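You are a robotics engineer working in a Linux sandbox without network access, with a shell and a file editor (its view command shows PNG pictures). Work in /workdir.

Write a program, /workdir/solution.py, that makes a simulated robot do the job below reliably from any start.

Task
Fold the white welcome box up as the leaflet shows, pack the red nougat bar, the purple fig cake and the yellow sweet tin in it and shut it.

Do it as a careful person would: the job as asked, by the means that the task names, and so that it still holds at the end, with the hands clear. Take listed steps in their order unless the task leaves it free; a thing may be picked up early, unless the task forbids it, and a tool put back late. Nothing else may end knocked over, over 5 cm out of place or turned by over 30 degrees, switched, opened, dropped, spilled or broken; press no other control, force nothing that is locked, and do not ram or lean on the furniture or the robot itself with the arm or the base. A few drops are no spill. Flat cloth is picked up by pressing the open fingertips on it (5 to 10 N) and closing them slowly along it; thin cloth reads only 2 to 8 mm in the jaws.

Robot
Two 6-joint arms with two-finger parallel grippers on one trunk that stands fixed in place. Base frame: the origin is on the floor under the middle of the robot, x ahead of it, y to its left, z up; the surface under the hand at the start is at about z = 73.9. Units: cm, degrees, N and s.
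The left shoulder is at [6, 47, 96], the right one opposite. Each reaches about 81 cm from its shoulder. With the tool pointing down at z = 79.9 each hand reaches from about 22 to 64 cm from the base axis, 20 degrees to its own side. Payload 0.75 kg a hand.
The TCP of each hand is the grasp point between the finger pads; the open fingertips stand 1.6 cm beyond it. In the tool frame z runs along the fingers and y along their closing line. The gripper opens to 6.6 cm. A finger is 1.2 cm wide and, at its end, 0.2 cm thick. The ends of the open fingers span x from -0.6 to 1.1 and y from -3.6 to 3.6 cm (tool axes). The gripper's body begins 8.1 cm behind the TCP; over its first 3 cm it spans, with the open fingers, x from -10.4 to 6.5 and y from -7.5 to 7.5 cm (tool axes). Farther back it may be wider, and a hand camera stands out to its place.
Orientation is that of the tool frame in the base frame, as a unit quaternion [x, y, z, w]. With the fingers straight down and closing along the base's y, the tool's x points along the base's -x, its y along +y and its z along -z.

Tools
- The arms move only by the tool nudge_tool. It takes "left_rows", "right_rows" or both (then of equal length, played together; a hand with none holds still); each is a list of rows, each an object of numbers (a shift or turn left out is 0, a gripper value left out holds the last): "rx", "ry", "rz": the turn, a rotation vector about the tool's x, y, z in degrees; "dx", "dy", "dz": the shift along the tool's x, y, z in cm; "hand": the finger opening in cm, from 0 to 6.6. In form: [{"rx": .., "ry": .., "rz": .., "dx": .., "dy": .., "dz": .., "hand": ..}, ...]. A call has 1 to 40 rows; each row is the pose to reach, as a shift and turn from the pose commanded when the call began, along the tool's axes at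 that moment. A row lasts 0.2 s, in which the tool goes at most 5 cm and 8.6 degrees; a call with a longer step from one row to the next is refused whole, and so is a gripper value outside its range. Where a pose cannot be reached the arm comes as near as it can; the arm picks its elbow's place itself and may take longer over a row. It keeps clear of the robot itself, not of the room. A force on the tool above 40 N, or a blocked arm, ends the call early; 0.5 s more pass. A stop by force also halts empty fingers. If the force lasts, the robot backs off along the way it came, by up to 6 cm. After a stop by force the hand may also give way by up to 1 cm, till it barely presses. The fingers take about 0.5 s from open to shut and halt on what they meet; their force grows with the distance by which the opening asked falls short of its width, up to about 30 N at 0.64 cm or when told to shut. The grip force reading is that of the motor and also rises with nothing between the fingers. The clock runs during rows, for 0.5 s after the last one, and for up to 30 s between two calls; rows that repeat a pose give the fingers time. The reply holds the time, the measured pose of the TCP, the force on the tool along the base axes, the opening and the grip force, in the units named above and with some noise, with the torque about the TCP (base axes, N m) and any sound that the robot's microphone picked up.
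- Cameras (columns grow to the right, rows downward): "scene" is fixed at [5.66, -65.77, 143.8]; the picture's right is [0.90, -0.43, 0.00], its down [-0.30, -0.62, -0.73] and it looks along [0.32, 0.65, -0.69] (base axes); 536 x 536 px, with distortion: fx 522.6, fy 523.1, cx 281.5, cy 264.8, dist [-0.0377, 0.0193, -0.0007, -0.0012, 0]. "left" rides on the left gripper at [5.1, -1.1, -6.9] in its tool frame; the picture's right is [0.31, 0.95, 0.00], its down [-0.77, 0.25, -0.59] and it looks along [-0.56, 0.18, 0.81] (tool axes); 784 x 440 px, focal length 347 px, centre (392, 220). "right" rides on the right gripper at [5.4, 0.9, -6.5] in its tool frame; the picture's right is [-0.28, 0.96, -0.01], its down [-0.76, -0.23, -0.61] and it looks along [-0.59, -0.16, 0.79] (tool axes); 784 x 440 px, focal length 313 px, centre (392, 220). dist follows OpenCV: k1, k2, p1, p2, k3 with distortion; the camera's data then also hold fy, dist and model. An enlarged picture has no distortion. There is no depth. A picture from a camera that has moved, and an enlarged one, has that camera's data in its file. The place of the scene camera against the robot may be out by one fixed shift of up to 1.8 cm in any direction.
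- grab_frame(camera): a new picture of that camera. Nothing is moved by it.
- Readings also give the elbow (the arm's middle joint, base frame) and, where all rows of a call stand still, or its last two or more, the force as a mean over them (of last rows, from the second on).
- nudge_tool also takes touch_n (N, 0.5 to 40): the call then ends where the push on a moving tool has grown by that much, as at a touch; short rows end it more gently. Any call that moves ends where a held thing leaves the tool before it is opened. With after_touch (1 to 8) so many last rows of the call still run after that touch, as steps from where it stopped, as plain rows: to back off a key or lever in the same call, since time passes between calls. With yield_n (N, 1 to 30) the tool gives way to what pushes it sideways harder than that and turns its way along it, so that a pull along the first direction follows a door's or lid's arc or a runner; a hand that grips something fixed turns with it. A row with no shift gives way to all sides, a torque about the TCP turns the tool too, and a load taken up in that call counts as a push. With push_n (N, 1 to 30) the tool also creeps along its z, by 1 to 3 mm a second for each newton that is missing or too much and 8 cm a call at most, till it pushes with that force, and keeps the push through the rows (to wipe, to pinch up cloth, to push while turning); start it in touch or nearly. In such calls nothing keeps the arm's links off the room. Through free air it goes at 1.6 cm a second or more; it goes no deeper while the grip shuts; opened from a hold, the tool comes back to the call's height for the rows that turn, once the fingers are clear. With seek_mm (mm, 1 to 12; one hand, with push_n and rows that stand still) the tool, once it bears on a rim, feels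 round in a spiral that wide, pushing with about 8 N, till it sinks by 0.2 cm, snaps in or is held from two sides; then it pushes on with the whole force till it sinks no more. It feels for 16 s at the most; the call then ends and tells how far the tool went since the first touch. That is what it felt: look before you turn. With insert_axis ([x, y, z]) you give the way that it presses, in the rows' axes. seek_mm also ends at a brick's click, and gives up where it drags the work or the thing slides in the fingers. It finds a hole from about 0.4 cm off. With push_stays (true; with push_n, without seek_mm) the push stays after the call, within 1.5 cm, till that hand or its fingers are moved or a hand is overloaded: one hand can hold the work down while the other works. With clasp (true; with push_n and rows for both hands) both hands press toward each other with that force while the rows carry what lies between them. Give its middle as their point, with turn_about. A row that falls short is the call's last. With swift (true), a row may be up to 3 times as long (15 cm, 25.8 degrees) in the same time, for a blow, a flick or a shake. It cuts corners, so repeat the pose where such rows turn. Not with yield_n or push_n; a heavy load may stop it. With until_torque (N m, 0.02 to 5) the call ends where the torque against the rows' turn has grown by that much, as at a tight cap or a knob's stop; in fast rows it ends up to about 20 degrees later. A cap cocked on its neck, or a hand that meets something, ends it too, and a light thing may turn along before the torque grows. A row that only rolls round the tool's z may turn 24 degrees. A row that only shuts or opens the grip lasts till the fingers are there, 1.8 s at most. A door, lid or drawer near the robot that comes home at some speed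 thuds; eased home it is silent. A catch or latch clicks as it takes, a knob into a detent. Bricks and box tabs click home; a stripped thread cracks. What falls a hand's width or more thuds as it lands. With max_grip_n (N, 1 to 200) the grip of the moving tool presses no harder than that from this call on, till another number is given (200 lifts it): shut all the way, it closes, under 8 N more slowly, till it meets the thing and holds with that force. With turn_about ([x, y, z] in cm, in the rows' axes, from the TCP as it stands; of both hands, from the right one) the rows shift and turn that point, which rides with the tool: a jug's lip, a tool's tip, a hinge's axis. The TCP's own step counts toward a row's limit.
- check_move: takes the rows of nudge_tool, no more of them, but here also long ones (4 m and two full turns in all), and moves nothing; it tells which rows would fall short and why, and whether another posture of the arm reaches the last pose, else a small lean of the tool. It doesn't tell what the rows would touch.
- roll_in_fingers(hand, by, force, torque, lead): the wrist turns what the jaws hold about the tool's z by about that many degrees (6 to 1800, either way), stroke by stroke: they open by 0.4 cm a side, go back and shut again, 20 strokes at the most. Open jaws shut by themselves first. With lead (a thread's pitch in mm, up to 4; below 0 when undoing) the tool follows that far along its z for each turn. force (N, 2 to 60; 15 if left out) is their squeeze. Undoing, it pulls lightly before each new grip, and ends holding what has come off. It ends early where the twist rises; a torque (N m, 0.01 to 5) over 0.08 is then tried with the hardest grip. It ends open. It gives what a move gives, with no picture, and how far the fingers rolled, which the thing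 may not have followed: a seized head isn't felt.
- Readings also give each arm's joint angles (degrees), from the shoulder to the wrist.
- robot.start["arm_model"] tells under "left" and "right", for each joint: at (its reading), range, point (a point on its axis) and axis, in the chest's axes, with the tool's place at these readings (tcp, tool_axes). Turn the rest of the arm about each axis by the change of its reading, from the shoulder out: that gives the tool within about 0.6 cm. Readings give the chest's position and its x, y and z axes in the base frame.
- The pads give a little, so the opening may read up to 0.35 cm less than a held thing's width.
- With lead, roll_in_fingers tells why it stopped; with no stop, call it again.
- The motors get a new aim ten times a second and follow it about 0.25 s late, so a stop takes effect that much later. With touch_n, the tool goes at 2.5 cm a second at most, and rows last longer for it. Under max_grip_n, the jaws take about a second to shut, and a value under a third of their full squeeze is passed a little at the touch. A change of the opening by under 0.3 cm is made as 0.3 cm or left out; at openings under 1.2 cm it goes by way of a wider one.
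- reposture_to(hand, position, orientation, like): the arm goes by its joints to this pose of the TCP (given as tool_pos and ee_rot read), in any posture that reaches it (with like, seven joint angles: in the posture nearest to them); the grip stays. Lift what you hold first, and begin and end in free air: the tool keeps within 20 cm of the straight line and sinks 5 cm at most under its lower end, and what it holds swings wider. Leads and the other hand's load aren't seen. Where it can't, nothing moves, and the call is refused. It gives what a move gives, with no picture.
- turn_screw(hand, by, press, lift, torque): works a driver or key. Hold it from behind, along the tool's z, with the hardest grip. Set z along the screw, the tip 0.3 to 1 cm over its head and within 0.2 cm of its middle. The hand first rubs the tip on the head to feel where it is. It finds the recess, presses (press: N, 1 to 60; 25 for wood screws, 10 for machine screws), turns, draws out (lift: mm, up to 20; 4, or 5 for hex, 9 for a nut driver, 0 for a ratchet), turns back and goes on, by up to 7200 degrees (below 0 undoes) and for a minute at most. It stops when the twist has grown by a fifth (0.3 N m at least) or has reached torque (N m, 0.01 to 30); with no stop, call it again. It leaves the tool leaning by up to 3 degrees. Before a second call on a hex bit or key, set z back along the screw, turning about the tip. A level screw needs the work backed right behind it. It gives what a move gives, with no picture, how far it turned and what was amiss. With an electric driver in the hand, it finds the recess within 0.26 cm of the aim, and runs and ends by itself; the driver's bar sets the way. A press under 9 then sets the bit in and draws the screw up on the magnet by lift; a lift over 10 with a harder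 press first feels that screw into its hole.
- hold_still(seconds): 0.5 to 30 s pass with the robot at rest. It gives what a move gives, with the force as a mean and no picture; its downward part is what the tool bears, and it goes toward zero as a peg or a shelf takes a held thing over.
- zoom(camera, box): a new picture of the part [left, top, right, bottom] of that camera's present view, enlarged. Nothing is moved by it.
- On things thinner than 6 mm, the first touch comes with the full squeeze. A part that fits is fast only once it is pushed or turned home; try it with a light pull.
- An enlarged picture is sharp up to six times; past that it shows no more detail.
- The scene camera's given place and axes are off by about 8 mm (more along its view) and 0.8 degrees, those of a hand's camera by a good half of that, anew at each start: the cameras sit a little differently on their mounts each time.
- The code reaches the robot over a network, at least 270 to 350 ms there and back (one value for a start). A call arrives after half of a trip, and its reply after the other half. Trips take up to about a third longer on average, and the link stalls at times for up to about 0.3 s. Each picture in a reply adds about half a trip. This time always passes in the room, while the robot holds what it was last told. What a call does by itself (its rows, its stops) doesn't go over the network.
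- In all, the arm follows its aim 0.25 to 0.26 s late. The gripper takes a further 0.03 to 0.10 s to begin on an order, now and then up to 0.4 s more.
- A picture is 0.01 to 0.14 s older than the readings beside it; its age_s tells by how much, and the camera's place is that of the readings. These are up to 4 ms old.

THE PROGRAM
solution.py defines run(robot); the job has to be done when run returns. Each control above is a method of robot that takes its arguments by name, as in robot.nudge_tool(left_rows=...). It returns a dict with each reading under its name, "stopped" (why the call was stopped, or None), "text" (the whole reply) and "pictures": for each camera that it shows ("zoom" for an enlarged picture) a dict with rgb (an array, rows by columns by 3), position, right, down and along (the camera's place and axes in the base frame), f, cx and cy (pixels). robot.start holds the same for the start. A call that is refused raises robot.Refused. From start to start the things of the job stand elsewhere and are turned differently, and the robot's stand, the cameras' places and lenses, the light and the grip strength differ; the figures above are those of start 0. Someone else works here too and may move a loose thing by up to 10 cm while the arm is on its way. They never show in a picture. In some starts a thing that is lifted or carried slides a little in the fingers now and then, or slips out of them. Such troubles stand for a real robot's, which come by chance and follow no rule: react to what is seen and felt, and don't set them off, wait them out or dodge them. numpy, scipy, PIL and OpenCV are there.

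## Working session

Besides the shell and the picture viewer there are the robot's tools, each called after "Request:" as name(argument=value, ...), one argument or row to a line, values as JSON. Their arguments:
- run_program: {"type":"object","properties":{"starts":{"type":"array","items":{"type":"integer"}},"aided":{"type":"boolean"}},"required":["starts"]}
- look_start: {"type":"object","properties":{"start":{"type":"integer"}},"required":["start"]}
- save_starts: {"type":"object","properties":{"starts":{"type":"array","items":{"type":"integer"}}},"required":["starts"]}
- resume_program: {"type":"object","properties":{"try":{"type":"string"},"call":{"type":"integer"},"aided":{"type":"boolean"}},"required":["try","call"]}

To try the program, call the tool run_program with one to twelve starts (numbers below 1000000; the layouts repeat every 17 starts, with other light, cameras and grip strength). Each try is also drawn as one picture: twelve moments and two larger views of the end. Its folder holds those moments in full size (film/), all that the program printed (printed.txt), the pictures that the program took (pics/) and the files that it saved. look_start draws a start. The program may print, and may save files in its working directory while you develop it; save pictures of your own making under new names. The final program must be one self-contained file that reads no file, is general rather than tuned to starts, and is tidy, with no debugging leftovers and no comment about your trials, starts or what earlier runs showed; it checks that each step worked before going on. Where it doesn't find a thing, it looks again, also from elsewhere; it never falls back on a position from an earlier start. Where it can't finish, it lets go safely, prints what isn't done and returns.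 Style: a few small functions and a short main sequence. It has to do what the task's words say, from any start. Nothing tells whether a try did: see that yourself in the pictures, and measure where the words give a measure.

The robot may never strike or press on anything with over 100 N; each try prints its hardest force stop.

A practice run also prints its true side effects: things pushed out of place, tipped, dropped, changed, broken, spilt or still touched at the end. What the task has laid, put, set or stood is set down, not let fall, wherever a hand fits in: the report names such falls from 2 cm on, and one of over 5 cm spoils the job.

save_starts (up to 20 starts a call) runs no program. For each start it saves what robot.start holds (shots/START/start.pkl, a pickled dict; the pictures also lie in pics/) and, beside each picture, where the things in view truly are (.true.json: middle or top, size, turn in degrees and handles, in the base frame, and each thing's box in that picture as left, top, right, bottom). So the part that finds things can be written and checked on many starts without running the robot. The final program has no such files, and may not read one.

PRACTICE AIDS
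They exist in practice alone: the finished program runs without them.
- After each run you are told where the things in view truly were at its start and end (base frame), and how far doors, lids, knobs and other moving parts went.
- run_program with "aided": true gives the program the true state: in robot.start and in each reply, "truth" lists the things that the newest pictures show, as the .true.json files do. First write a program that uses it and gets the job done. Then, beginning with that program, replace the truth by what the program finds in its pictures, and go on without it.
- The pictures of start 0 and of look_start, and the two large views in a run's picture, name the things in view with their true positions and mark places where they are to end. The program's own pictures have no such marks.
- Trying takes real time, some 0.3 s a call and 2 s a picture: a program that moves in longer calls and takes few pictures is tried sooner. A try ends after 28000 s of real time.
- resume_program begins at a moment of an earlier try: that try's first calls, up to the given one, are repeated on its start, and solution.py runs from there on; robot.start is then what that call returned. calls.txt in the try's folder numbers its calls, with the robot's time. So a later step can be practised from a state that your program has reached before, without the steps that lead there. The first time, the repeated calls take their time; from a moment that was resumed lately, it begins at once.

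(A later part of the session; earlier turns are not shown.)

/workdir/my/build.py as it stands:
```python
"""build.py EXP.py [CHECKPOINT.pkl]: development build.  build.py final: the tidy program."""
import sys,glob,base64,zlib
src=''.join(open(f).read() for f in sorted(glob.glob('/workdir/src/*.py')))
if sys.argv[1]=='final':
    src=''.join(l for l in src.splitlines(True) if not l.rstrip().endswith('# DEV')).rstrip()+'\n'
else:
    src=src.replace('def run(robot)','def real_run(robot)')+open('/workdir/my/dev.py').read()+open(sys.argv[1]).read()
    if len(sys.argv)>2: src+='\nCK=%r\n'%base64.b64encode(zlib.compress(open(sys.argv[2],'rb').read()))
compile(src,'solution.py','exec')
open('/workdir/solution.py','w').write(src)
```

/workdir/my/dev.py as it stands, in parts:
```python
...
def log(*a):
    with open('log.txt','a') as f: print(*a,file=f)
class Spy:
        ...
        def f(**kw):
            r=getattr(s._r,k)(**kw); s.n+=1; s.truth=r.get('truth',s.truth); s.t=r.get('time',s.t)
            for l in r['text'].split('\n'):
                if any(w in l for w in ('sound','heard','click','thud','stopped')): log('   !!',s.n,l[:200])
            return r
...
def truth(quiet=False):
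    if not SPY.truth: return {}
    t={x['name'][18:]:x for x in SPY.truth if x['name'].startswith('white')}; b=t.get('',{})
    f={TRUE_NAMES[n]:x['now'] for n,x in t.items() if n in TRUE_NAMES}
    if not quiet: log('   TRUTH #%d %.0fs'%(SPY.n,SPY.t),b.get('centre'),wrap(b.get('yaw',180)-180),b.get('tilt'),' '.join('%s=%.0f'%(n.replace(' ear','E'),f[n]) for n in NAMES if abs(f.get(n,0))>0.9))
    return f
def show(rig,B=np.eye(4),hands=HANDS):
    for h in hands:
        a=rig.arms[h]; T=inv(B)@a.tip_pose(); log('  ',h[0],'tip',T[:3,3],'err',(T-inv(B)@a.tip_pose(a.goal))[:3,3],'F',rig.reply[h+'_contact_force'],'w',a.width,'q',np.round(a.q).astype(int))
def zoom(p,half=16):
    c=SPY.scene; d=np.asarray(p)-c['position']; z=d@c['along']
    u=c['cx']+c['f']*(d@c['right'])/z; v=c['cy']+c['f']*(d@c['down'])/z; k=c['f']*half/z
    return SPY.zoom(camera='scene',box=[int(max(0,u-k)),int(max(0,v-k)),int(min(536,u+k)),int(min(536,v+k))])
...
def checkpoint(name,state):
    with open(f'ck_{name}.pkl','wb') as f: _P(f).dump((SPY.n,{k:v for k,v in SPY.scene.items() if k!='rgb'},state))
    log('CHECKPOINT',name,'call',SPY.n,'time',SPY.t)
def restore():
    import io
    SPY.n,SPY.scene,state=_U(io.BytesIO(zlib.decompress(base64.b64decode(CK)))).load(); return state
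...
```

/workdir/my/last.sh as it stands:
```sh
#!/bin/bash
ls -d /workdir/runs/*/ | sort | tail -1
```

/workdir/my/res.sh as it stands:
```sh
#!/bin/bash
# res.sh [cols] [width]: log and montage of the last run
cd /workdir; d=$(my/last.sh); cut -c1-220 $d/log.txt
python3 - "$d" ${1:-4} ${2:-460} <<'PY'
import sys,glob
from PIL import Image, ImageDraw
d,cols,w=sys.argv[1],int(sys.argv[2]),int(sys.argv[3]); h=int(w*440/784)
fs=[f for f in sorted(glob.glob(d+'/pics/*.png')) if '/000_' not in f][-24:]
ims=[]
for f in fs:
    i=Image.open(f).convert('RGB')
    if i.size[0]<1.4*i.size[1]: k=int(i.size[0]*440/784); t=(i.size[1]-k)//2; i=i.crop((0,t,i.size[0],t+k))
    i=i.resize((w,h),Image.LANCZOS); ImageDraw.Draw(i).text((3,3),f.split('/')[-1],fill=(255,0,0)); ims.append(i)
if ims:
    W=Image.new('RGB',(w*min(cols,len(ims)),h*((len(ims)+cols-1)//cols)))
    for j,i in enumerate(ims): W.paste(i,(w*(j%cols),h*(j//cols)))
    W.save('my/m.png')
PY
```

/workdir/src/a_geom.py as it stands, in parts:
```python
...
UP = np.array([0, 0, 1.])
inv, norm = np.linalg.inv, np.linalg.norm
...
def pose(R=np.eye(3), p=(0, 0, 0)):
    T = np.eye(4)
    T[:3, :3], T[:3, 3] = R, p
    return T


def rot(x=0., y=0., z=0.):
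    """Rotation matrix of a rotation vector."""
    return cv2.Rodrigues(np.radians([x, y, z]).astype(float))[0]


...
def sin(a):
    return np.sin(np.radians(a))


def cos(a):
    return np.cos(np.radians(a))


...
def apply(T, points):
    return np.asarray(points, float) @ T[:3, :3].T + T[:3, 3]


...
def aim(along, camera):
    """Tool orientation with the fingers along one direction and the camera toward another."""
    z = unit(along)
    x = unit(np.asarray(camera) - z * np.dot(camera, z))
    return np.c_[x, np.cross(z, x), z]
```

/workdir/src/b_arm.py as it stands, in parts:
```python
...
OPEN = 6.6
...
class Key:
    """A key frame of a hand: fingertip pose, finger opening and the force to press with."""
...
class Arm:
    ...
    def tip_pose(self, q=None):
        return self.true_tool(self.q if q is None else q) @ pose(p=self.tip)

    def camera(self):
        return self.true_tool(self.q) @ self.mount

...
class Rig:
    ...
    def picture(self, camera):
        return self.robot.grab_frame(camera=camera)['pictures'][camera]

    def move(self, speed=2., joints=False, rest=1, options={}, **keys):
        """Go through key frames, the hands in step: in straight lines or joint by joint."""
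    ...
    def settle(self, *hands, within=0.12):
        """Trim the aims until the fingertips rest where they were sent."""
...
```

View /workdir/my/m.png

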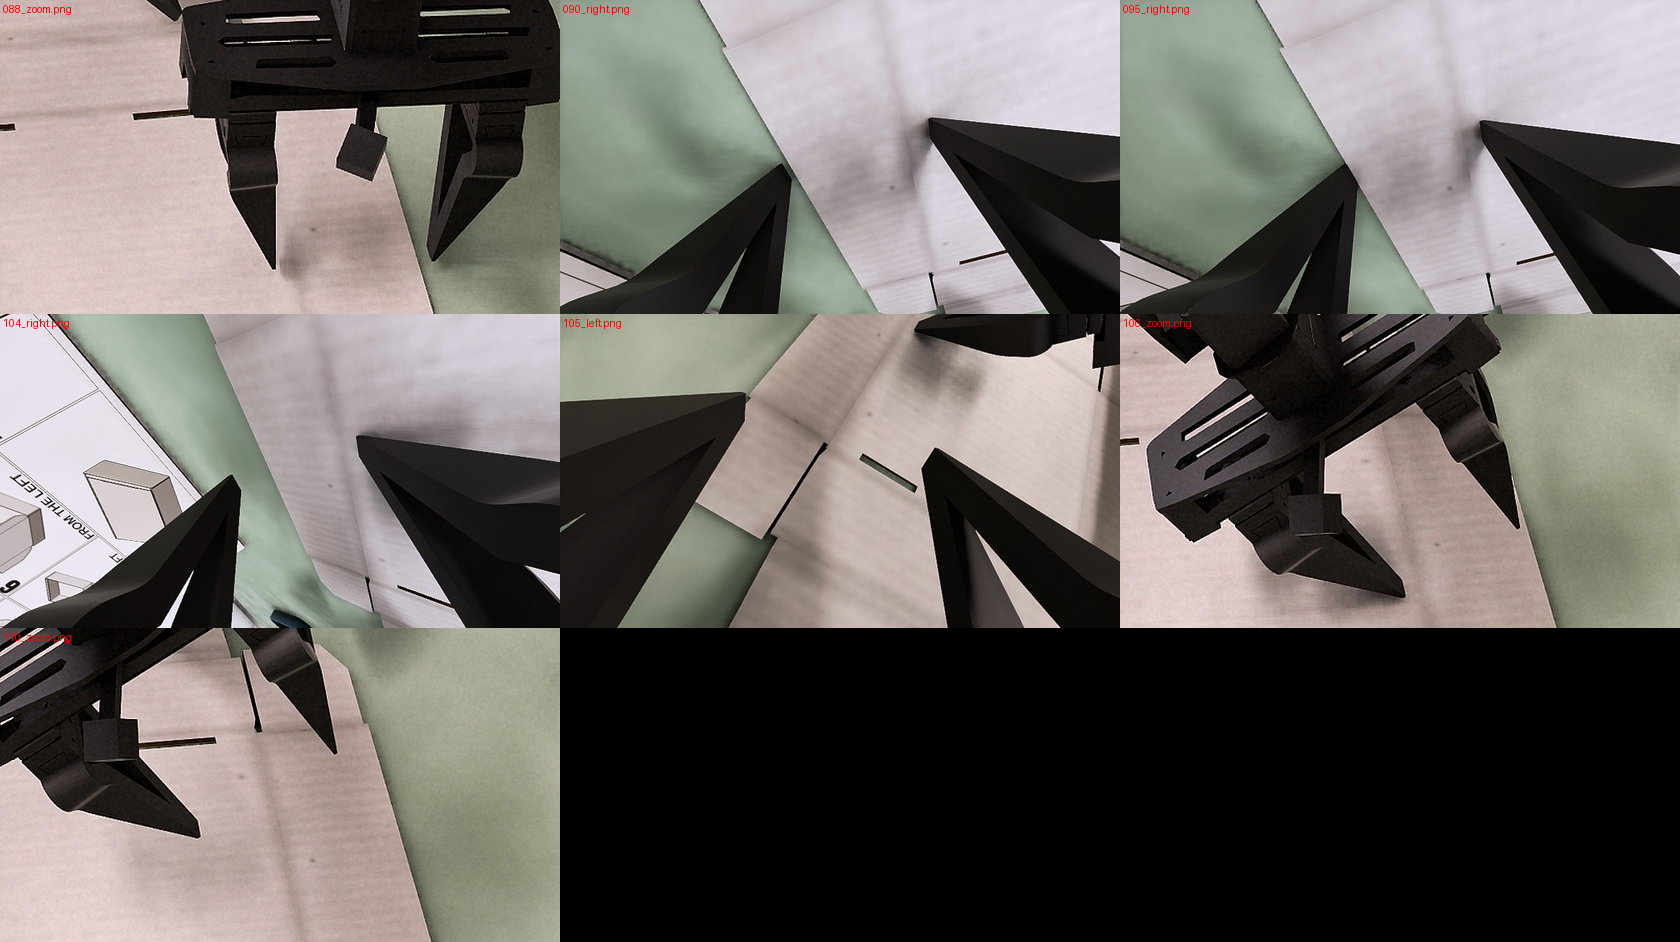

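```bash
cd /workdir && cat > my/e3.py <<'E'
def finger(R,p,side=0,grip=OPEN,x=0):
    return pose(R,np.asarray(p,float)-R@[x,side*grip/2,0])
def main(robot):
    rig,sv=restore(); B=sv.box; R=rig.arms['right']
    def Rr(a): return rot(y=-a)@aim(-UP,[0,-1,0])
    sd=1 if Rr(0)[0,1]<0 else -1   # finger on the -X side
    Q=lambda a,p,g:B@finger(Rr(a),p,sd,g)
    rig.move(speed=4,joints=True,right=Key(Q(-3,[7.0,-3,6],OPEN),OPEN),left=B@pose(aim([.3,-1,-.7],[0,0,1]),[10,15,4]))
    rig.move(right=Q(-3,[7.0,-3,1],OPEN)); rig.settle('right'); zoom(B[:3,3]+[8,0,0],12)
    rig.move(speed=.3,rest=2,right=[Q(-3,[7.0,-3,.15],OPEN),Key(Q(-3,[7.0,-3,.15],OPEN),push=[0,0,-15])]); show(rig,B,['right']); truth()
    rig.move(rest=3,right=Key(R.tip_pose(R.goal),5.6,[0,0,-15])); show(rig,B,['right']); truth(); log(rig.reply['right_grip_force'])
    w=5.8; x0=7.4
    rig.move(speed=.6,right=[Key(Q(a,[x0,-3,.15],w-d),5.5-d,[0,0,-15]) for a,d in ((5,.3),(15,.3),(30,.3))]); show(rig,B,['right']); truth(); log(rig.reply['right_grip_force'])
    rig.picture('right'); rig.picture('left');zoom(B[:3,3]+[8,0,0],12); truth()
    rig.move(rest=3,right=Key(R.tip_pose(R.goal),OPEN,[0,0,-5])); truth()
    rig.move(right=Key(R.tip_pose(R.goal)@pose(p=[0,0,-6]),OPEN)); zoom(B[:3,3]+[8,0,0],12); truth()
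E
python3 my/build.py my/e3.py runs/008_start11/ck_cal.pkl
```

```text
(no output)
```

Request:
resume_program(
  try="008_start11",
  call=63,
  aided=true,
)

```text
start 11: the program ran to its end; ended at 150 s after 13 calls; force stops 0; side effects: none; picture: runs/012_start11/film.png
truly, at the start (base frame, cm): white welcome box middle [31.9, -5.5, 73.8], turned -180.0 degrees; red nougat bar middle [23.4, 24.8, 74.6], turned -79.0 degrees; white welcome box inside top [31.9, -5.7, 74.0], turned -180.0 degrees; purple fig cake middle [32.1, 43.4, 74.7], turned -91.0 degrees; yellow sweet tin middle [33.0, 29.5, 74.7], turned 93.0 degrees; white welcome box left side middle [42.6, -5.5, 73.8], turned to -0.0 degrees (shut 90.0, open 0.0); white welcome box front wall middle [31.9, 5.7, 73.8], turned to -0.0 degrees (shut 90.0, open 0.0); white welcome box left front ear middle [42.6, 5.7, 73.8], turned to -0.0 degrees (shut 90.0, open 0.0); white welcome box wall top middle [31.9, 8.6, 73.8], turned to -0.0 degrees (shut 90.0, open 0.0); white welcome box back wall middle [31.9, -16.8, 73.8], turned to -0.0 degrees (shut 90.0, open 0.0); white welcome box right side middle [21.2, -5.5, 73.8], turned to -0.0 degrees (shut 90.0, open 0.0); white welcome box left back ear middle [42.6, -16.7, 73.8], turned to 0.0 degrees (shut 90.0, open 0.0); white welcome box inner wall middle [31.9, 11.4, 73.8], turned to -0.0 degrees (shut 90.0, open 0.0); white welcome box right front ear middle [21.2, 5.7, 73.8], turned to -0.0 degrees (shut 90.0, open 0.0); tennis ball middle [55.2, 31.5, 77.4], turned 118.0 degrees; white welcome box right back ear middle [21.2, -16.7, 73.8], turned to 0.0 degrees (shut 90.0, open 0.0)
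truly, at the end (base frame, cm): white welcome box middle [31.4, -5.7, 73.9], turned 180.0 degrees; red nougat bar middle [23.4, 24.8, 74.6], turned -79.0 degrees; white welcome box inside top [31.4, -5.8, 74.0], turned 180.0 degrees; purple fig cake middle [32.1, 43.4, 74.7], turned -91.0 degrees; white welcome box left front ear middle [42.1, 5.6, 73.9], turned to 0.1 degrees (shut 90.0, open 0.0); white welcome box left side middle [42.1, -5.7, 73.9], turned to 0.2 degrees (shut 90.0, open 0.0); white welcome box inner wall middle [31.4, 11.3, 73.9], turned to -0.0 degrees (shut 90.0, open 0.0); white welcome box wall top middle [31.4, 8.5, 73.9], turned to 0.0 degrees (shut 90.0, open 0.0); white welcome box front wall middle [31.4, 5.6, 73.9], turned to 0.1 degrees (shut 90.0, open 0.0); white welcome box left back ear middle [42.0, -16.9, 73.9], turned to 0.0 degrees (shut 90.0, open 0.0); white welcome box back wall middle [31.3, -16.9, 73.9], turned to 0.0 degrees (shut 90.0, open 0.0); white welcome box right side middle [20.7, -5.6, 73.9], turned to 0.0 degrees (shut 90.0, open 0.0); white welcome box right back ear middle [20.6, -16.8, 73.9], turned to 0.0 degrees (shut 90.0, open 0.0); white welcome box left lid wing middle [41.0, -27.9, 73.9], turned to 0.0 degrees (shut 90.0, open 0.0); white welcome box right front ear middle [20.7, 5.6, 73.9], turned to 0.0 degrees (shut 90.0, open 0.0); white welcome box lid middle [31.3, -27.6, 73.9], turned to -0.0 degrees (shut 90.0, open 0.0)
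truly, parts that move: white welcome box left side turns from 90 (shut) to 0 (open) degrees: -0 at the start, -0 to 0.2 on the way, 0.2 at the end; white welcome box front wall turns from 90 (shut) to 0 (open) degrees: -0 at the start, -0 to 0.1 on the way, 0.1 at the end; white welcome box left front ear turns from 90 (shut) to 0 (open) degrees: -0 at the start, -0 to 0.1 on the way, 0.1 at the end; white welcome box wall top turns from 90 (shut) to 0 (open) degrees: -0 at the start, -0 to -0 on the way, 0 at the end; white welcome box back wall turns from 90 (shut) to 0 (open) degrees: -0 at the start, -0 to -0 on the way, 0 at the end; white welcome box right side turns from 90 (shut) to 0 (open) degrees: -0 at the start, -0 to -0 on the way, 0 at the end; white welcome box left back ear turns from 90 (shut) to 0 (open) degrees: 0 at the start, 0 to 0 on the way, 0 at the end; white welcome box inner wall turns from 90 (shut) to 0 (open) degrees: -0 at the start, -0 to -0 on the way, -0 at the end
```

```bash
cd /workdir && my/res.sh 3 500
```

```text
   r tip [10.26 -3.09  0.12] err [-0.03 -0.09  0.15] F [1.1, 1.5, 23.3] w 6.5 q [ 47  51  68   1  60 -45]
   TRUTH #68 140s [31.9, -5.5, 73.8] 0.0 0 
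   r tip [10.34 -3.09  0.12] err [ 0.05 -0.09  0.14] F [-3.2, -4.6, 22.7] w 5.95 q [ 47  51  69   1  60 -45]
   TRUTH #69 141s [32.0, -5.5, 73.8] 0.0 0 
9.8
   r tip [ 9.73 -3.22  1.63] err [-0.05 -0.22  0.11] F [2.0, 4.5, 10.4] w 5.15 q [ 58  41  94 -45  35   2]
   TRUTH #70 144s [31.7, -5.6, 73.8] 0.0 0 
0.1
   TRUTH #73 144s [31.7, -5.6, 73.8] 0.0 0 
   TRUTH #74 147s [31.5, -5.6, 73.8] 0.0 0 
   TRUTH #76 149s [31.4, -5.7, 73.9] 0.0 0 
   TRUTH #76 149s [31.4, -5.7, 73.9] 0.0 0 
```

View /workdir/my/m.png

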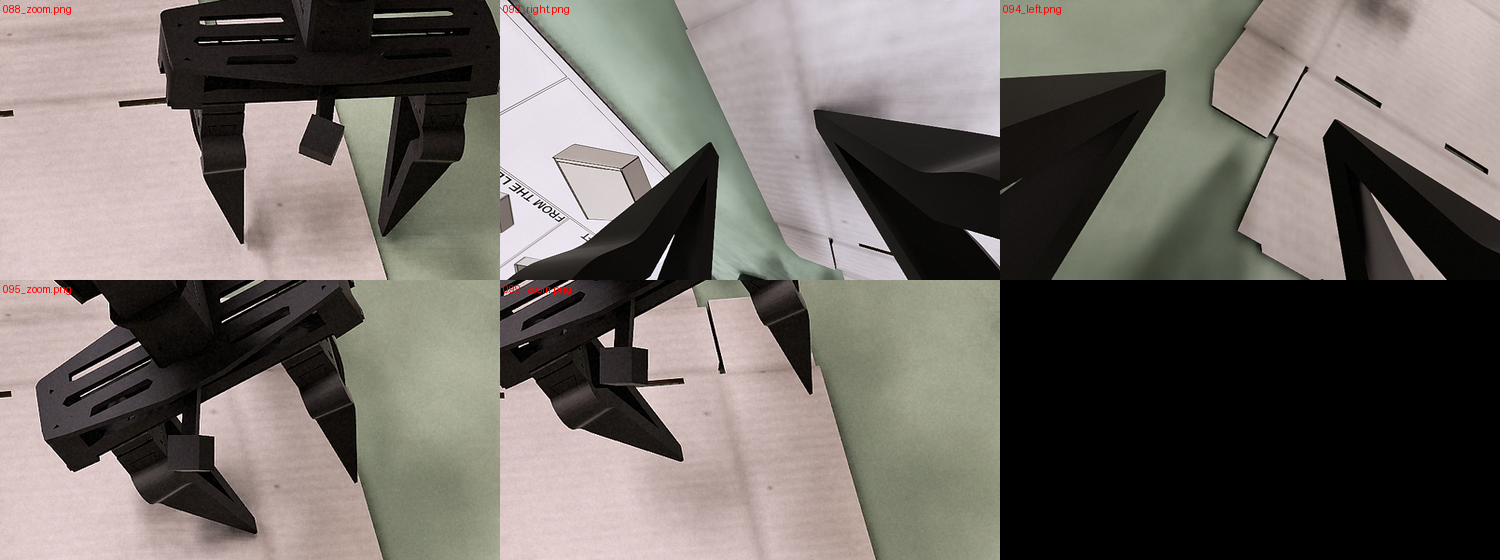

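```bash
cd /workdir && cat > my/e4.py <<'E'
def finger(R,p,side=0,grip=OPEN,x=0):
    return pose(R,np.asarray(p,float)-R@[x,side*grip/2,0])
def main(robot):
    rig,sv=restore(); B=sv.box; R=rig.arms['right']; L=rig.arms['left']
    RR=aim([.2,.4,-1],[0,-1,0]); P=lambda *p:B@pose(RR,p)
    RL=aim([0,-cos(31),-sin(31)],[-1,0,0]); sd=1 if RL[2,1]<0 else -1
    Q=lambda *p:B@finger(RL,p,sd)
    rig.move(speed=4,joints=True,right=Key(P(0,0,6),0),left=Key(Q(0,20,8),OPEN))
    rig.move(right=P(0,0,1),left=Q(0,20,1)); rig.settle('left'); zoom(B[:3,3]+[0,15,0],16); show(rig,B)
    rig.move(speed=.3,rest=2,right=[P(0,0,.3),Key(P(0,0,.3),push=[0,0,-18])]); show(rig,B,['right'])
    for press in (2,8,15):
        log('press',press)
        rig.move(speed=.3,left=[Q(0,19.8,1),Q(0,19.8,-.05),Key(Q(0,19.6,-.05),push=[0,0,-press])]); show(rig,B,['left'])
        for y in (19,18.4,17.8,17.2):
            rig.move(speed=.3,left=Key(Q(0,y,-.05),push=[0,-press*.5,-press])); show(rig,B,['left']); f=truth()
            if f['front']>1.5: break
        rig.picture('left')
        if f['front']>1.5: break
        rig.move(speed=.5,left=[Q(0,19.8,0),Q(0,19.8,1)])
    zoom(B[:3,3]+[0,19,0],8)
    checkpoint('w',(rig,sv))
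E
python3 my/build.py my/e4.py runs/008_start11/ck_cal.pkl
```

```text
(no output)
```

Request:
resume_program(
  try="008_start11",
  call=63,
  aided=true,
)

```text
start 11: the program ran to its end; ended at 157 s after 16 calls; force stops 1, the hardest at 45 N; side effects: gift is still touched; picture: runs/013_start11/film.png
truly, at the start (base frame, cm): white welcome box middle [31.9, -5.5, 73.8], turned -180.0 degrees; red nougat bar middle [23.4, 24.8, 74.6], turned -79.0 degrees; white welcome box inside top [31.9, -5.7, 74.0], turned -180.0 degrees; purple fig cake middle [32.1, 43.4, 74.7], turned -91.0 degrees; yellow sweet tin middle [33.0, 29.5, 74.7], turned 93.0 degrees; white welcome box left side middle [42.6, -5.5, 73.8], turned to -0.0 degrees (shut 90.0, open 0.0); white welcome box front wall middle [31.9, 5.7, 73.8], turned to -0.0 degrees (shut 90.0, open 0.0); white welcome box left front ear middle [42.6, 5.7, 73.8], turned to -0.0 degrees (shut 90.0, open 0.0); white welcome box wall top middle [31.9, 8.6, 73.8], turned to -0.0 degrees (shut 90.0, open 0.0); white welcome box back wall middle [31.9, -16.8, 73.8], turned to -0.0 degrees (shut 90.0, open 0.0); white welcome box right side middle [21.2, -5.5, 73.8], turned to -0.0 degrees (shut 90.0, open 0.0); white welcome box left back ear middle [42.6, -16.7, 73.8], turned to 0.0 degrees (shut 90.0, open 0.0); white welcome box inner wall middle [31.9, 11.4, 73.8], turned to -0.0 degrees (shut 90.0, open 0.0); white welcome box right front ear middle [21.2, 5.7, 73.8], turned to -0.0 degrees (shut 90.0, open 0.0); tennis ball middle [55.2, 31.5, 77.4], turned 118.0 degrees; white welcome box right back ear middle [21.2, -16.7, 73.8], turned to 0.0 degrees (shut 90.0, open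 0.0)
truly, at the end (base frame, cm): white welcome box middle [32.0, -5.7, 73.8], turned 180.0 degrees; white welcome box inside top [32.0, -5.9, 74.0], turned 180.0 degrees; purple fig cake middle [32.1, 43.4, 74.7], turned -91.0 degrees; yellow sweet tin middle [33.0, 29.5, 74.7], turned 93.0 degrees; white welcome box inner wall middle [32.1, 11.2, 73.9], turned to -0.0 degrees (shut 90.0, open 0.0); white welcome box wall top middle [32.1, 8.4, 73.9], turned to -0.0 degrees (shut 90.0, open 0.0); white welcome box front wall middle [32.1, 5.5, 73.9], turned to 0.1 degrees (shut 90.0, open 0.0); white welcome box right side middle [21.3, -5.6, 73.9], turned to 0.0 degrees (shut 90.0, open 0.0); white welcome box back wall middle [31.9, -17.0, 73.8], turned to 0.0 degrees (shut 90.0, open 0.0); white welcome box left side middle [42.7, -5.8, 73.9], turned to 0.0 degrees (shut 90.0, open 0.0); white welcome box left front ear middle [42.8, 5.4, 73.9], turned to 0.0 degrees (shut 90.0, open 0.0); white welcome box right front ear middle [21.4, 5.6, 73.9], turned to 0.0 degrees (shut 90.0, open 0.0); white welcome box right back ear middle [21.2, -16.8, 73.9], turned to 0.0 degrees (shut 90.0, open 0.0); white welcome box left back ear middle [42.6, -17.0, 73.9], turned to 0.0 degrees (shut 90.0, open 0.0); white welcome box lid middle [31.8, -27.7, 73.8], turned to -0.0 degrees (shut 90.0, open 0.0); white welcome box right lid wing middle [22.1, -27.9, 73.9], turned to 0.0 degrees (shut 90.0, open 0.0)
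truly, parts that move: white welcome box left side turns from 90 (shut) to 0 (open) degrees: -0 at the start, -0 to -0 on the way, 0 at the end; white welcome box front wall turns from 90 (shut) to 0 (open) degrees: -0 at the start, -0 to 0.1 on the way, 0.1 at the end; white welcome box left front ear turns from 90 (shut) to 0 (open) degrees: -0 at the start, -0 to -0 on the way, 0 at the end; white welcome box wall top turns from 90 (shut) to 0 (open) degrees: -0 at the start, -0 to -0 on the way, -0 at the end; white welcome box back wall turns from 90 (shut) to 0 (open) degrees: -0 at the start, -0 to -0 on the way, 0 at the end; white welcome box right side turns from 90 (shut) to 0 (open) degrees: -0 at the start, -0 to -0 on the way, 0 at the end; white welcome box left back ear turns from 90 (shut) to 0 (open) degrees: 0 at the start, 0 to 0 on the way, 0 at the end; white welcome box inner wall turns from 90 (shut) to 0 (open) degrees: -0 at the start, -0 to -0 on the way, -0 at the end
```

```bash
cd /workdir && my/res.sh 3 500
```

```text
   l tip [-0.04 18.26  3.78] err [-0.04 -0.04 -0.05] F [-2.7, 1.8, 6.2] w 6.59 q [ -30   35  130 -115   52   71]
   r tip [-0.02  0.12  1.09] err [-0.02  0.12  0.09] F [-1.6, -0.3, 4.0] w 0.0 q [ 58  33 109   9  12 -44]
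   r tip [-0.12  0.09  0.45] err [-0.12  0.09  0.15] F [-1.4, -3.0, 21.7] w 0.0 q [ 59  34 108   8  12 -43]
press 2
   l tip [ 0.11 18.19  3.05] err [0.11 0.29 0.27] F [-11.8, 13.8, 18.6] w 6.45 q [ -30   36  129 -117   52   72]
   l tip [ 0.8  17.79  3.09] err [0.8  0.49 0.32] F [-3.6, 10.9, 14.1] w 6.51 q [ -30   36  128 -118   52   72]
   TRUTH #70 143s [31.9, -5.5, 73.8] 0.0 0 
   l tip [ 1.42 17.74  3.08] err [1.42 1.04 0.3 ] F [-4.8, 16.2, 17.4] w 6.53 q [ -30   36  128 -118   51   72]
   TRUTH #71 145s [31.9, -5.5, 73.8] 0.0 0 
   l tip [ 2.06 17.62  3.06] err [2.06 1.52 0.28] F [-4.1, 20.4, 17.9] w 6.53 q [ -30   37  127 -119   50   72]
   TRUTH #72 146s [31.9, -5.6, 73.8] 0.0 0 
   l tip [ 2.55 17.47  3.07] err [2.55 1.97 0.29] F [-4.6, 22.2, 20.5] w 6.51 q [ -30   37  126 -119   50   71]
   TRUTH #73 148s [32.0, -5.7, 73.8] 0.0 0 
press 8
   l tip [ 0.06 18.11  2.97] err [0.06 0.21 0.19] F [-10.0, 13.5, 27.8] w 6.3 q [ -30   36  129 -117   52   72]
   !! 77 stopped in row 3 (left hand): the force on the tool passed its limit at 45 N (the readings are from after the stop); the commanded pose is now the measured one
t):
  File "solution.py", line 645, in run
    try: main(SPY)
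         ~~~~^^^^^
  File "solution.py", line 662, in main
    rig.move(speed=.3,left=Key(Q(0,y,-.05),push=[0,-press*.5,-press])); show(rig,B,['left']); f=truth()
    ~~~~~~~~^^^^^^^^^^^^^^^^^^^^^^^^^^^^^^^^^^^^^^^^^^^^^^^^^^^^^^^^^^
  File "solution.py", line 225, in move
    self.send({h: [(self.arms[h].aim_at(q, push), grip) for q, push, grip in rows[1:] + rows[-1:] * rest]
    ~~~~~~~~~^^^^^^^^^^^^^^^^^^^^^^^^^^^^^^^^^^^^^^^^^^^^^^^^^^^^^^^^^^^^^^^^^^^^^^^^^^^^^^^^^^^^^^^^^^^^
               for h, rows in plan.items()}, options)
               ^^^^^^^^^^^^^^^^^^^^^^^^^^^^^^^^^^^^^^
  File "solution.py", line 273, in send
    raise Failed(reason)
<run_path>.Failed: stopped in row 3 (left hand): the force on the tool passed its limit at 45 N (the readings are from after the stop); the commanded pose is now the measured one

   TRUTH #79 156s [32.0, -5.7, 73.8] 0.0 0 
```

View /workdir/my/m.png

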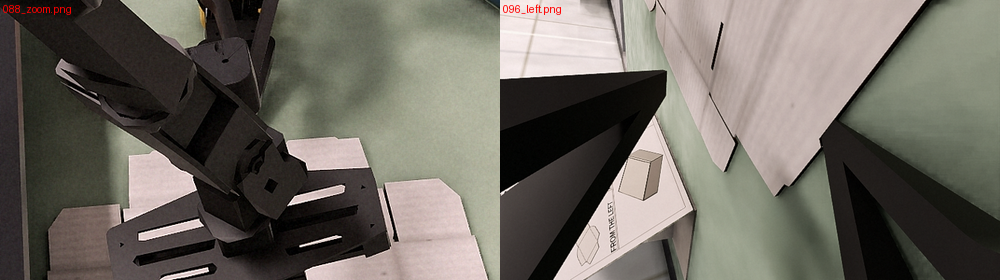

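```bash
cd /workdir && cat >> my/dev.py <<'E'
def finger(R,p,side=0,grip=OPEN,x=0):
    return pose(R,np.asarray(p,float)-R@[x,side*grip/2,0])
def hzoom(rig,h,p,k=70):
    a=rig.arms[h]; d=apply(inv(a.camera()),p); f={'left':347,'right':313}[h]
    u=np.clip(392+f*d[0]/d[2],k*1.7,784-k*1.7); v=np.clip(220+f*d[1]/d[2],k,440-k)
    return SPY.zoom(camera=h,box=[int(u-k*1.7),int(v-k),int(u+k*1.7),int(v+k)])
E
cat > my/e4.py <<'E'
def main(robot):
    rig,sv=restore(); B=sv.box; R=rig.arms['right']; L=rig.arms['left']
    RR=aim([0,0,-1],[0,-1,0]); P=lambda *p:B@pose(RR,p)
    RL=aim([0,-cos(60),-sin(60)],[-1,0,0]); sd=1 if RL[2,1]<0 else -1
    Q=lambda *p:B@finger(RL,p,sd)
    rig.move(speed=4,joints=True,right=Key(P(0,-2,6),0),left=Key(Q(0,20,8),OPEN))
    rig.move(right=P(0,-2,1),left=Q(0,20,1)); rig.settle('left'); zoom(B[:3,3]+[0,15,0],16); show(rig,B)
    rig.move(speed=.3,rest=2,right=[P(0,-2,.25),Key(P(0,-2,.25),push=[0,0,-18])]); show(rig,B,['right'])
    for z in (.4,.2,0,-.2):
        rig.move(speed=.3,left=[Q(0,19.6,z)]); show(rig,B,['left'])
    rig.move(speed=.3,left=Key(Q(0,19.25,0),push=[0,-8,-1])); show(rig,B,['left']); hzoom(rig,'left',apply(B,[0,19.2,0]))
    for a in (2,5,10,20,30,45,60):
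        rig.move(speed=.4,left=Key(Q(0,8.65+10.6*cos(a),10.6*sin(a)),push=[0,-8*cos(a),-8*sin(a)])); show(rig,B,['left']); f=truth()
        if a in (5,20,45): hzoom(rig,'left',apply(B,[0,8.65+10.6*cos(a),10.6*sin(a)]))
        if a>9 and f.get('front',9)<2: break
    rig.picture('left')
    checkpoint('w',(rig,sv))
E
python3 my/build.py my/e4.py runs/008_start11/ck_cal.pkl
```

```text
(no output)
```

Request:
resume_program(
  try="008_start11",
  call=63,
  aided=true,
)

```text
start 11: the program ran to its end; ended at 154 s after 18 calls; force stops 0; side effects: gift is still touched; picture: runs/014_start11/film.png
truly, at the start (base frame, cm): white welcome box middle [31.9, -5.5, 73.8], turned -180.0 degrees; red nougat bar middle [23.4, 24.8, 74.6], turned -79.0 degrees; white welcome box inside top [31.9, -5.7, 74.0], turned -180.0 degrees; purple fig cake middle [32.1, 43.4, 74.7], turned -91.0 degrees; yellow sweet tin middle [33.0, 29.5, 74.7], turned 93.0 degrees; white welcome box left side middle [42.6, -5.5, 73.8], turned to -0.0 degrees (shut 90.0, open 0.0); white welcome box front wall middle [31.9, 5.7, 73.8], turned to -0.0 degrees (shut 90.0, open 0.0); white welcome box left front ear middle [42.6, 5.7, 73.8], turned to -0.0 degrees (shut 90.0, open 0.0); white welcome box wall top middle [31.9, 8.6, 73.8], turned to -0.0 degrees (shut 90.0, open 0.0); white welcome box back wall middle [31.9, -16.8, 73.8], turned to -0.0 degrees (shut 90.0, open 0.0); white welcome box right side middle [21.2, -5.5, 73.8], turned to -0.0 degrees (shut 90.0, open 0.0); white welcome box left back ear middle [42.6, -16.7, 73.8], turned to 0.0 degrees (shut 90.0, open 0.0); white welcome box inner wall middle [31.9, 11.4, 73.8], turned to -0.0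 degrees (shut 90.0, open 0.0); white welcome box right front ear middle [21.2, 5.7, 73.8], turned to -0.0 degrees (shut 90.0, open 0.0); tennis ball middle [55.2, 31.5, 77.4], turned 118.0 degrees; white welcome box right back ear middle [21.2, -16.7, 73.8], turned to 0.0 degrees (shut 90.0, open 0.0)
truly, at the end (base frame, cm): white welcome box middle [31.9, -5.6, 73.8], turned -180.0 degrees; red nougat bar middle [23.4, 24.8, 74.6], turned -79.0 degrees; white welcome box inside top [31.9, -5.7, 74.0], turned -180.0 degrees; purple fig cake middle [32.1, 43.4, 74.7], turned -91.0 degrees; white welcome box inner wall middle [31.9, 11.4, 73.9], turned to 0.6 degrees (shut 90.0, open 0.0); white welcome box wall top middle [31.9, 8.6, 73.9], turned to 0.4 degrees (shut 90.0, open 0.0); white welcome box front wall middle [31.9, 5.7, 73.8], turned to -0.0 degrees (shut 90.0, open 0.0); white welcome box back wall middle [31.9, -16.8, 73.8], turned to 0.0 degrees (shut 90.0, open 0.0); white welcome box left side middle [42.6, -5.5, 73.8], turned to 0.0 degrees (shut 90.0, open 0.0); white welcome box right side middle [21.2, -5.6, 73.8], turned to 0.0 degrees (shut 90.0, open 0.0); white welcome box right front ear middle [21.2, 5.7, 73.9], turned to -0.0 degrees (shut 90.0, open 0.0); white welcome box left front ear middle [42.6, 5.7, 73.9], turned to -0.0 degrees (shut 90.0, open 0.0); white welcome box left back ear middle [42.6, -16.7, 73.9], turned to 0.0 degrees (shut 90.0, open 0.0); white welcome box right back ear middle [21.2, -16.8, 73.9], turned to 0.0 degrees (shut 90.0, open 0.0); white welcome box lid middle [31.9, -27.5, 73.8], turned to -0.0 degrees (shut 90.0, open 0.0); white welcome box left lid wing middle [41.6, -27.8, 73.8], turned to 0.0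 degrees (shut 90.0, open 0.0)
truly, parts that move: white welcome box left side turns from 90 (shut) to 0 (open) degrees: -0 at the start, -0 to -0 on the way, 0 at the end; white welcome box front wall turns from 90 (shut) to 0 (open) degrees: -0 at the start, -0 to 4.2 on the way, -0 at the end; white welcome box left front ear turns from 90 (shut) to 0 (open) degrees: -0 at the start, -0 to -0 on the way, -0 at the end; white welcome box wall top turns from 90 (shut) to 0 (open) degrees: -0 at the start, -0 to 4.4 on the way, 0.4 at the end; white welcome box back wall turns from 90 (shut) to 0 (open) degrees: -0 at the start, -0 to -0 on the way, 0 at the end; white welcome box right side turns from 90 (shut) to 0 (open) degrees: -0 at the start, -0 to -0 on the way, 0 at the end; white welcome box left back ear turns from 90 (shut) to 0 (open) degrees: 0 at the start, 0 to 0 on the way, 0 at the end; white welcome box inner wall turns from 90 (shut) to 0 (open) degrees: -0 at the start, -0 to 4 on the way, 0.6 at the end
```

```bash
cd /workdir && my/res.sh 3 500
```

```text
   l tip [ 0.02 17.12  2.55] err [ 0.02 -0.02 -0.1 ] F [2.3, -0.7, 4.4] w 6.59 q [-42  27 120 -67  23  11]
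   r tip [ 0.03 -2.    0.97] err [ 0.03 -0.   -0.03] F [-0.2, 1.3, 3.5] w 0.0 q [ 58  40  90  -1  48 -33]
   r tip [-0.02 -2.05  0.32] err [-0.02 -0.05  0.07] F [-2.9, -3.2, 24.0] w 0.0 q [ 58  41  89  -1  47 -33]
   l tip [ 0.09 16.77  2.05] err [ 0.09  0.03 -0.  ] F [-3.8, 4.4, 4.9] w 6.59 q [-43  28 119 -68  23  12]
   l tip [ 0.08 16.77  1.84] err [ 0.08  0.02 -0.01] F [-3.9, 4.7, 5.1] w 6.59 q [-43  29 119 -69  23  13]
   l tip [ 0.11 16.72  1.84] err [ 0.11 -0.02  0.19] F [-6.0, 7.6, 11.2] w 6.59 q [-42  29 119 -69  23  13]
   l tip [ 0.19 16.66  1.87] err [ 0.19 -0.09  0.42] F [-6.4, 10.2, 15.6] w 6.59 q [-42  29 119 -70  23  13]
   l tip [ 0.12 16.53  1.86] err [0.12 0.14 0.21] F [-5.6, 14.5, 4.4] w 6.59 q [-43  29 119 -69  23  13]
   l tip [ 0.12 16.47  1.87] err [ 0.12  0.08 -0.15] F [5.7, 5.7, -5.2] w 6.59 q [-43  29 118 -68  23  12]
   TRUTH #75 147s [31.9, -5.5, 73.8] 0.0 0 
   l tip [ 0.1  16.42  2.41] err [ 0.1   0.07 -0.16] F [1.7, 6.4, -7.7] w 6.59 q [-43  28 118 -65  23  10]
   TRUTH #76 149s [31.9, -5.6, 73.8] 0.0 0 front=2 top=1
   l tip [ 0.1  16.32  3.4 ] err [ 0.1   0.09 -0.09] F [1.5, 7.0, -6.8] w 6.59 q [-43  26 118 -62  24   6]
   TRUTH #78 151s [31.9, -5.6, 73.8] 0.0 0 front=4 top=4 inner=4
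   l tip [-1.08 14.7   5.3 ] err [-1.08 -1.06  0.03] F [-0.9, -0.8, -6.8] w 6.59 q [-46  24 117 -57  25  -1]
   TRUTH #79 153s [31.9, -5.6, 73.8] 0.0 0 
CHECKPOINT w call 81 time 153.0
   TRUTH #81 153s [31.9, -5.6, 73.8] 0.0 0 
```

View /workdir/my/m.png

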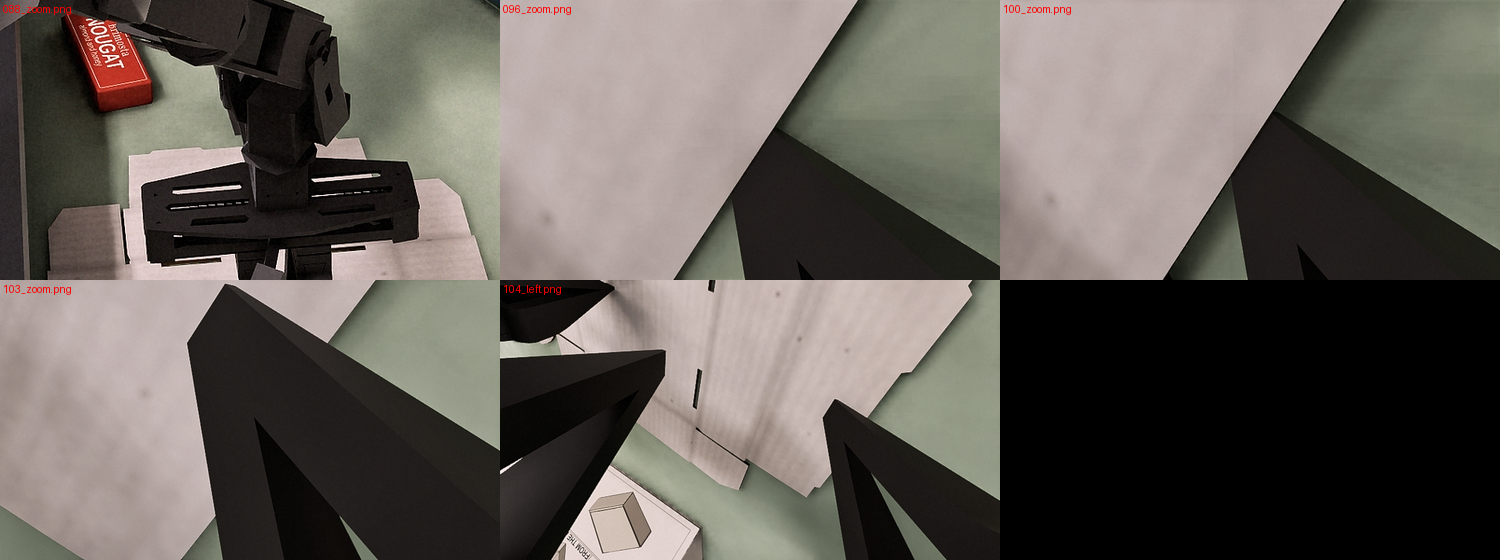

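```bash
cd /workdir && cat > my/e4.py <<'E'
def main(robot):
    rig,sv=restore(); B=sv.box; R=rig.arms['right']; L=rig.arms['left']
    RR=aim([0,0.5,-1],[0,-1,0]); P=lambda *p:B@pose(RR,p)
    RL=lambda b:aim([0,-sin(b),-cos(b)],[-1,0,0]); sd=1 if RL(20)[2,1]<0 else -1
    Q=lambda b,*p:B@finger(RL(b),p,sd)
    rig.move(speed=4,joints=True,right=Key(P(0,0,6),0),left=Key(Q(5,0,20,8),OPEN))
    rig.move(right=P(0,0,1),left=Q(5,0,20,1)); rig.settle('left'); zoom(B[:3,3]+[0,15,0],16)
    rig.move(speed=.3,rest=2,right=[P(0,0,.45),Key(P(0,0,.45),push=[0,0,-18])],left=[Q(5,0,19.6,0),Key(Q(5,0,19.6,0),push=[0,0,-5])]); show(rig,B)
    rig.move(speed=.3,left=Key(Q(5,0,19.2,0),push=[0,-12,-5])); show(rig,B,['left']); hzoom(rig,'left',apply(B,[0,19.2,0]))
    for b in (15,30,45,58):
        rig.move(speed=.6,left=Key(Q(b,0,19.2,0.3*sin(b)),push=[0,-9,0])); show(rig,B,['left']); log(inv(B)@L.tip_pose()@[0,sd*3.3,0,1]); f=truth()
    hzoom(rig,'left',apply(B,[0,19.2,0]))
    rig.move(speed=.4,left=Key(Q(b,0,17.5,0.3))); show(rig,B,['left']); f=truth()
    rig.picture('left')
    checkpoint('w',(rig,sv))
E
python3 my/build.py my/e4.py runs/008_start11/ck_cal.pkl
```

```text
(no output)
```

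Request:
resume_program(
  try="008_start11",
  call=63,
  aided=true,
)

```text
start 11: the program ran to its end; ended at 155 s after 16 calls; force stops 0; side effects: gift is still touched; gift inner is still touched; picture: runs/015_start11/film.png
truly, at the start (base frame, cm): white welcome box middle [31.9, -5.5, 73.8], turned -180.0 degrees; red nougat bar middle [23.4, 24.8, 74.6], turned -79.0 degrees; white welcome box inside top [31.9, -5.7, 74.0], turned -180.0 degrees; purple fig cake middle [32.1, 43.4, 74.7], turned -91.0 degrees; yellow sweet tin middle [33.0, 29.5, 74.7], turned 93.0 degrees; white welcome box left side middle [42.6, -5.5, 73.8], turned to -0.0 degrees (shut 90.0, open 0.0); white welcome box front wall middle [31.9, 5.7, 73.8], turned to -0.0 degrees (shut 90.0, open 0.0); white welcome box left front ear middle [42.6, 5.7, 73.8], turned to -0.0 degrees (shut 90.0, open 0.0); white welcome box wall top middle [31.9, 8.6, 73.8], turned to -0.0 degrees (shut 90.0, open 0.0); white welcome box back wall middle [31.9, -16.8, 73.8], turned to -0.0 degrees (shut 90.0, open 0.0); white welcome box right side middle [21.2, -5.5, 73.8], turned to -0.0 degrees (shut 90.0, open 0.0); white welcome box left back ear middle [42.6, -16.7, 73.8], turned to 0.0 degrees (shut 90.0, open 0.0); white welcome box inner wall middle [31.9, 11.4, 73.8], turned to -0.0 degrees (shut 90.0, open 0.0); white welcome box right front ear middle [21.2, 5.7, 73.8], turned to -0.0 degrees (shut 90.0, open 0.0); tennis ball middle [55.2, 31.5, 77.4], turned 118.0 degrees; white welcome box right back ear middle [21.2, -16.7, 73.8], turned to 0.0 degrees (shut 90.0, open 0.0)
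truly, at the end (base frame, cm): white welcome box middle [32.1, -6.0, 73.8], turned 179.0 degrees; red nougat bar middle [23.4, 24.8, 74.6], turned -79.0 degrees; white welcome box inside top [32.1, -6.2, 74.0], turned 179.0 degrees; purple fig cake middle [32.1, 43.4, 74.7], turned -91.0 degrees; yellow sweet tin middle [33.0, 29.5, 74.7], turned 93.0 degrees; white welcome box inner wall middle [32.4, 11.0, 74.0], turned to 0.1 degrees (shut 90.0, open 0.0); white welcome box wall top middle [32.3, 8.1, 73.9], turned to 0.1 degrees (shut 90.0, open 0.0); white welcome box front wall middle [32.3, 5.2, 73.9], turned to 0.7 degrees (shut 90.0, open 0.0); white welcome box left side middle [42.8, -6.2, 73.9], turned to 0.0 degrees (shut 90.0, open 0.0); white welcome box right side middle [21.4, -5.8, 73.9], turned to 0.0 degrees (shut 90.0, open 0.0); white welcome box back wall middle [31.9, -17.2, 73.8], turned to 0.0 degrees (shut 90.0, open 0.0); white welcome box left front ear middle [43.0, 5.1, 73.9], turned to 0.0 degrees (shut 90.0, open 0.0); white welcome box right front ear middle [21.6, 5.4, 73.9], turned to 0.0 degrees (shut 90.0, open 0.0); white welcome box left back ear middle [42.6, -17.3, 73.9], turned to 0.0 degrees (shut 90.0, open 0.0); white welcome box right back ear middle [21.2, -17.0, 73.9], turned to 0.0 degrees (shut 90.0, open 0.0); white welcome box lid middle [31.8, -27.9, 73.8], turned to -0.0 degrees (shut 90.0, open 0.0)
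truly, parts that move: white welcome box left side turns from 90 (shut) to 0 (open) degrees: -0 at the start, -0 to -0 on the way, 0 at the end; white welcome box front wall turns from 90 (shut) to 0 (open) degrees: -0 at the start, -0 to 1 on the way, 0.7 at the end; white welcome box left front ear turns from 90 (shut) to 0 (open) degrees: -0 at the start, -0 to -0 on the way, 0 at the end; white welcome box wall top turns from 90 (shut) to 0 (open) degrees: -0 at the start, -0 to 0.1 on the way, 0.1 at the end; white welcome box back wall turns from 90 (shut) to 0 (open) degrees: -0 at the start, -0 to -0 on the way, 0 at the end; white welcome box right side turns from 90 (shut) to 0 (open) degrees: -0 at the start, -0 to -0 on the way, 0 at the end; white welcome box left back ear turns from 90 (shut) to 0 (open) degrees: 0 at the start, 0 to 0 on the way, 0 at the end; white welcome box inner wall turns from 90 (shut) to 0 (open) degrees: -0 at the start, -0 to 0.1 on the way, 0.1 at the end
```

```bash
cd /workdir && my/res.sh 4 400
```

```text
   l tip [ 0.1  16.46  0.32] err [0.1  0.15 0.03] F [-3.9, 5.9, 12.2] w 6.59 q [-51  35 102  -8  39 -52]
   r tip [0.05 0.08 0.49] err [0.05 0.08 0.04] F [-2.7, -4.2, 22.0] w 0.0 q [ 52  35 106  45  21 -79]
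   l tip [ 0.19 16.05  0.36] err [0.19 0.13 0.07] F [-8.3, 26.2, 17.9] w 6.61 q [-52  35 101  -7  39 -53]
   l tip [ 0.14 16.12  0.94] err [0.14 0.11 0.01] F [5.6, 6.7, -0.8] w 6.59 q [-49  31 109 -22  29 -36]
[ 0.17 19.31  0.1   1.  ]
   TRUTH #73 146s [31.9, -5.5, 73.8] 0.0 0 
   l tip [ 0.17 16.48  1.85] err [0.17 0.13 0.05] F [7.9, 6.0, -4.2] w 6.59 q [-43  29 118 -68  23  12]
[ 0.19 19.34  0.21  1.  ]
   TRUTH #74 148s [31.9, -5.5, 73.8] 0.0 0 
   l tip [ 0.1  17.04  2.6 ] err [0.1  0.17 0.05] F [3.2, 11.7, 4.9] w 6.59 q [ -36   31  125 -105   35   54]
[ 0.11 19.35  0.25  1.  ]
   TRUTH #75 150s [31.9, -5.5, 73.8] 0.0 0 
   l tip [ 0.09 17.62  3.14] err [0.09 0.17 0.08] F [3.3, 11.1, 4.4] w 6.59 q [ -31   36  128 -116   51   71]
[ 0.1  19.35  0.33  1.  ]
   TRUTH #76 152s [31.9, -5.5, 73.8] 0.0 0 front=1
   l tip [ 0.76 17.17  3.05] err [ 0.76  1.42 -0.05] F [-11.9, 24.5, 18.8] w 6.54 q [ -32   36  127 -118   50   69]
   TRUTH #78 154s [32.1, -6.0, 73.8] -1.0 0 
CHECKPOINT w call 79 time 154.3
   TRUTH #79 154s [32.1, -6.0, 73.8] -1.0 0 
```

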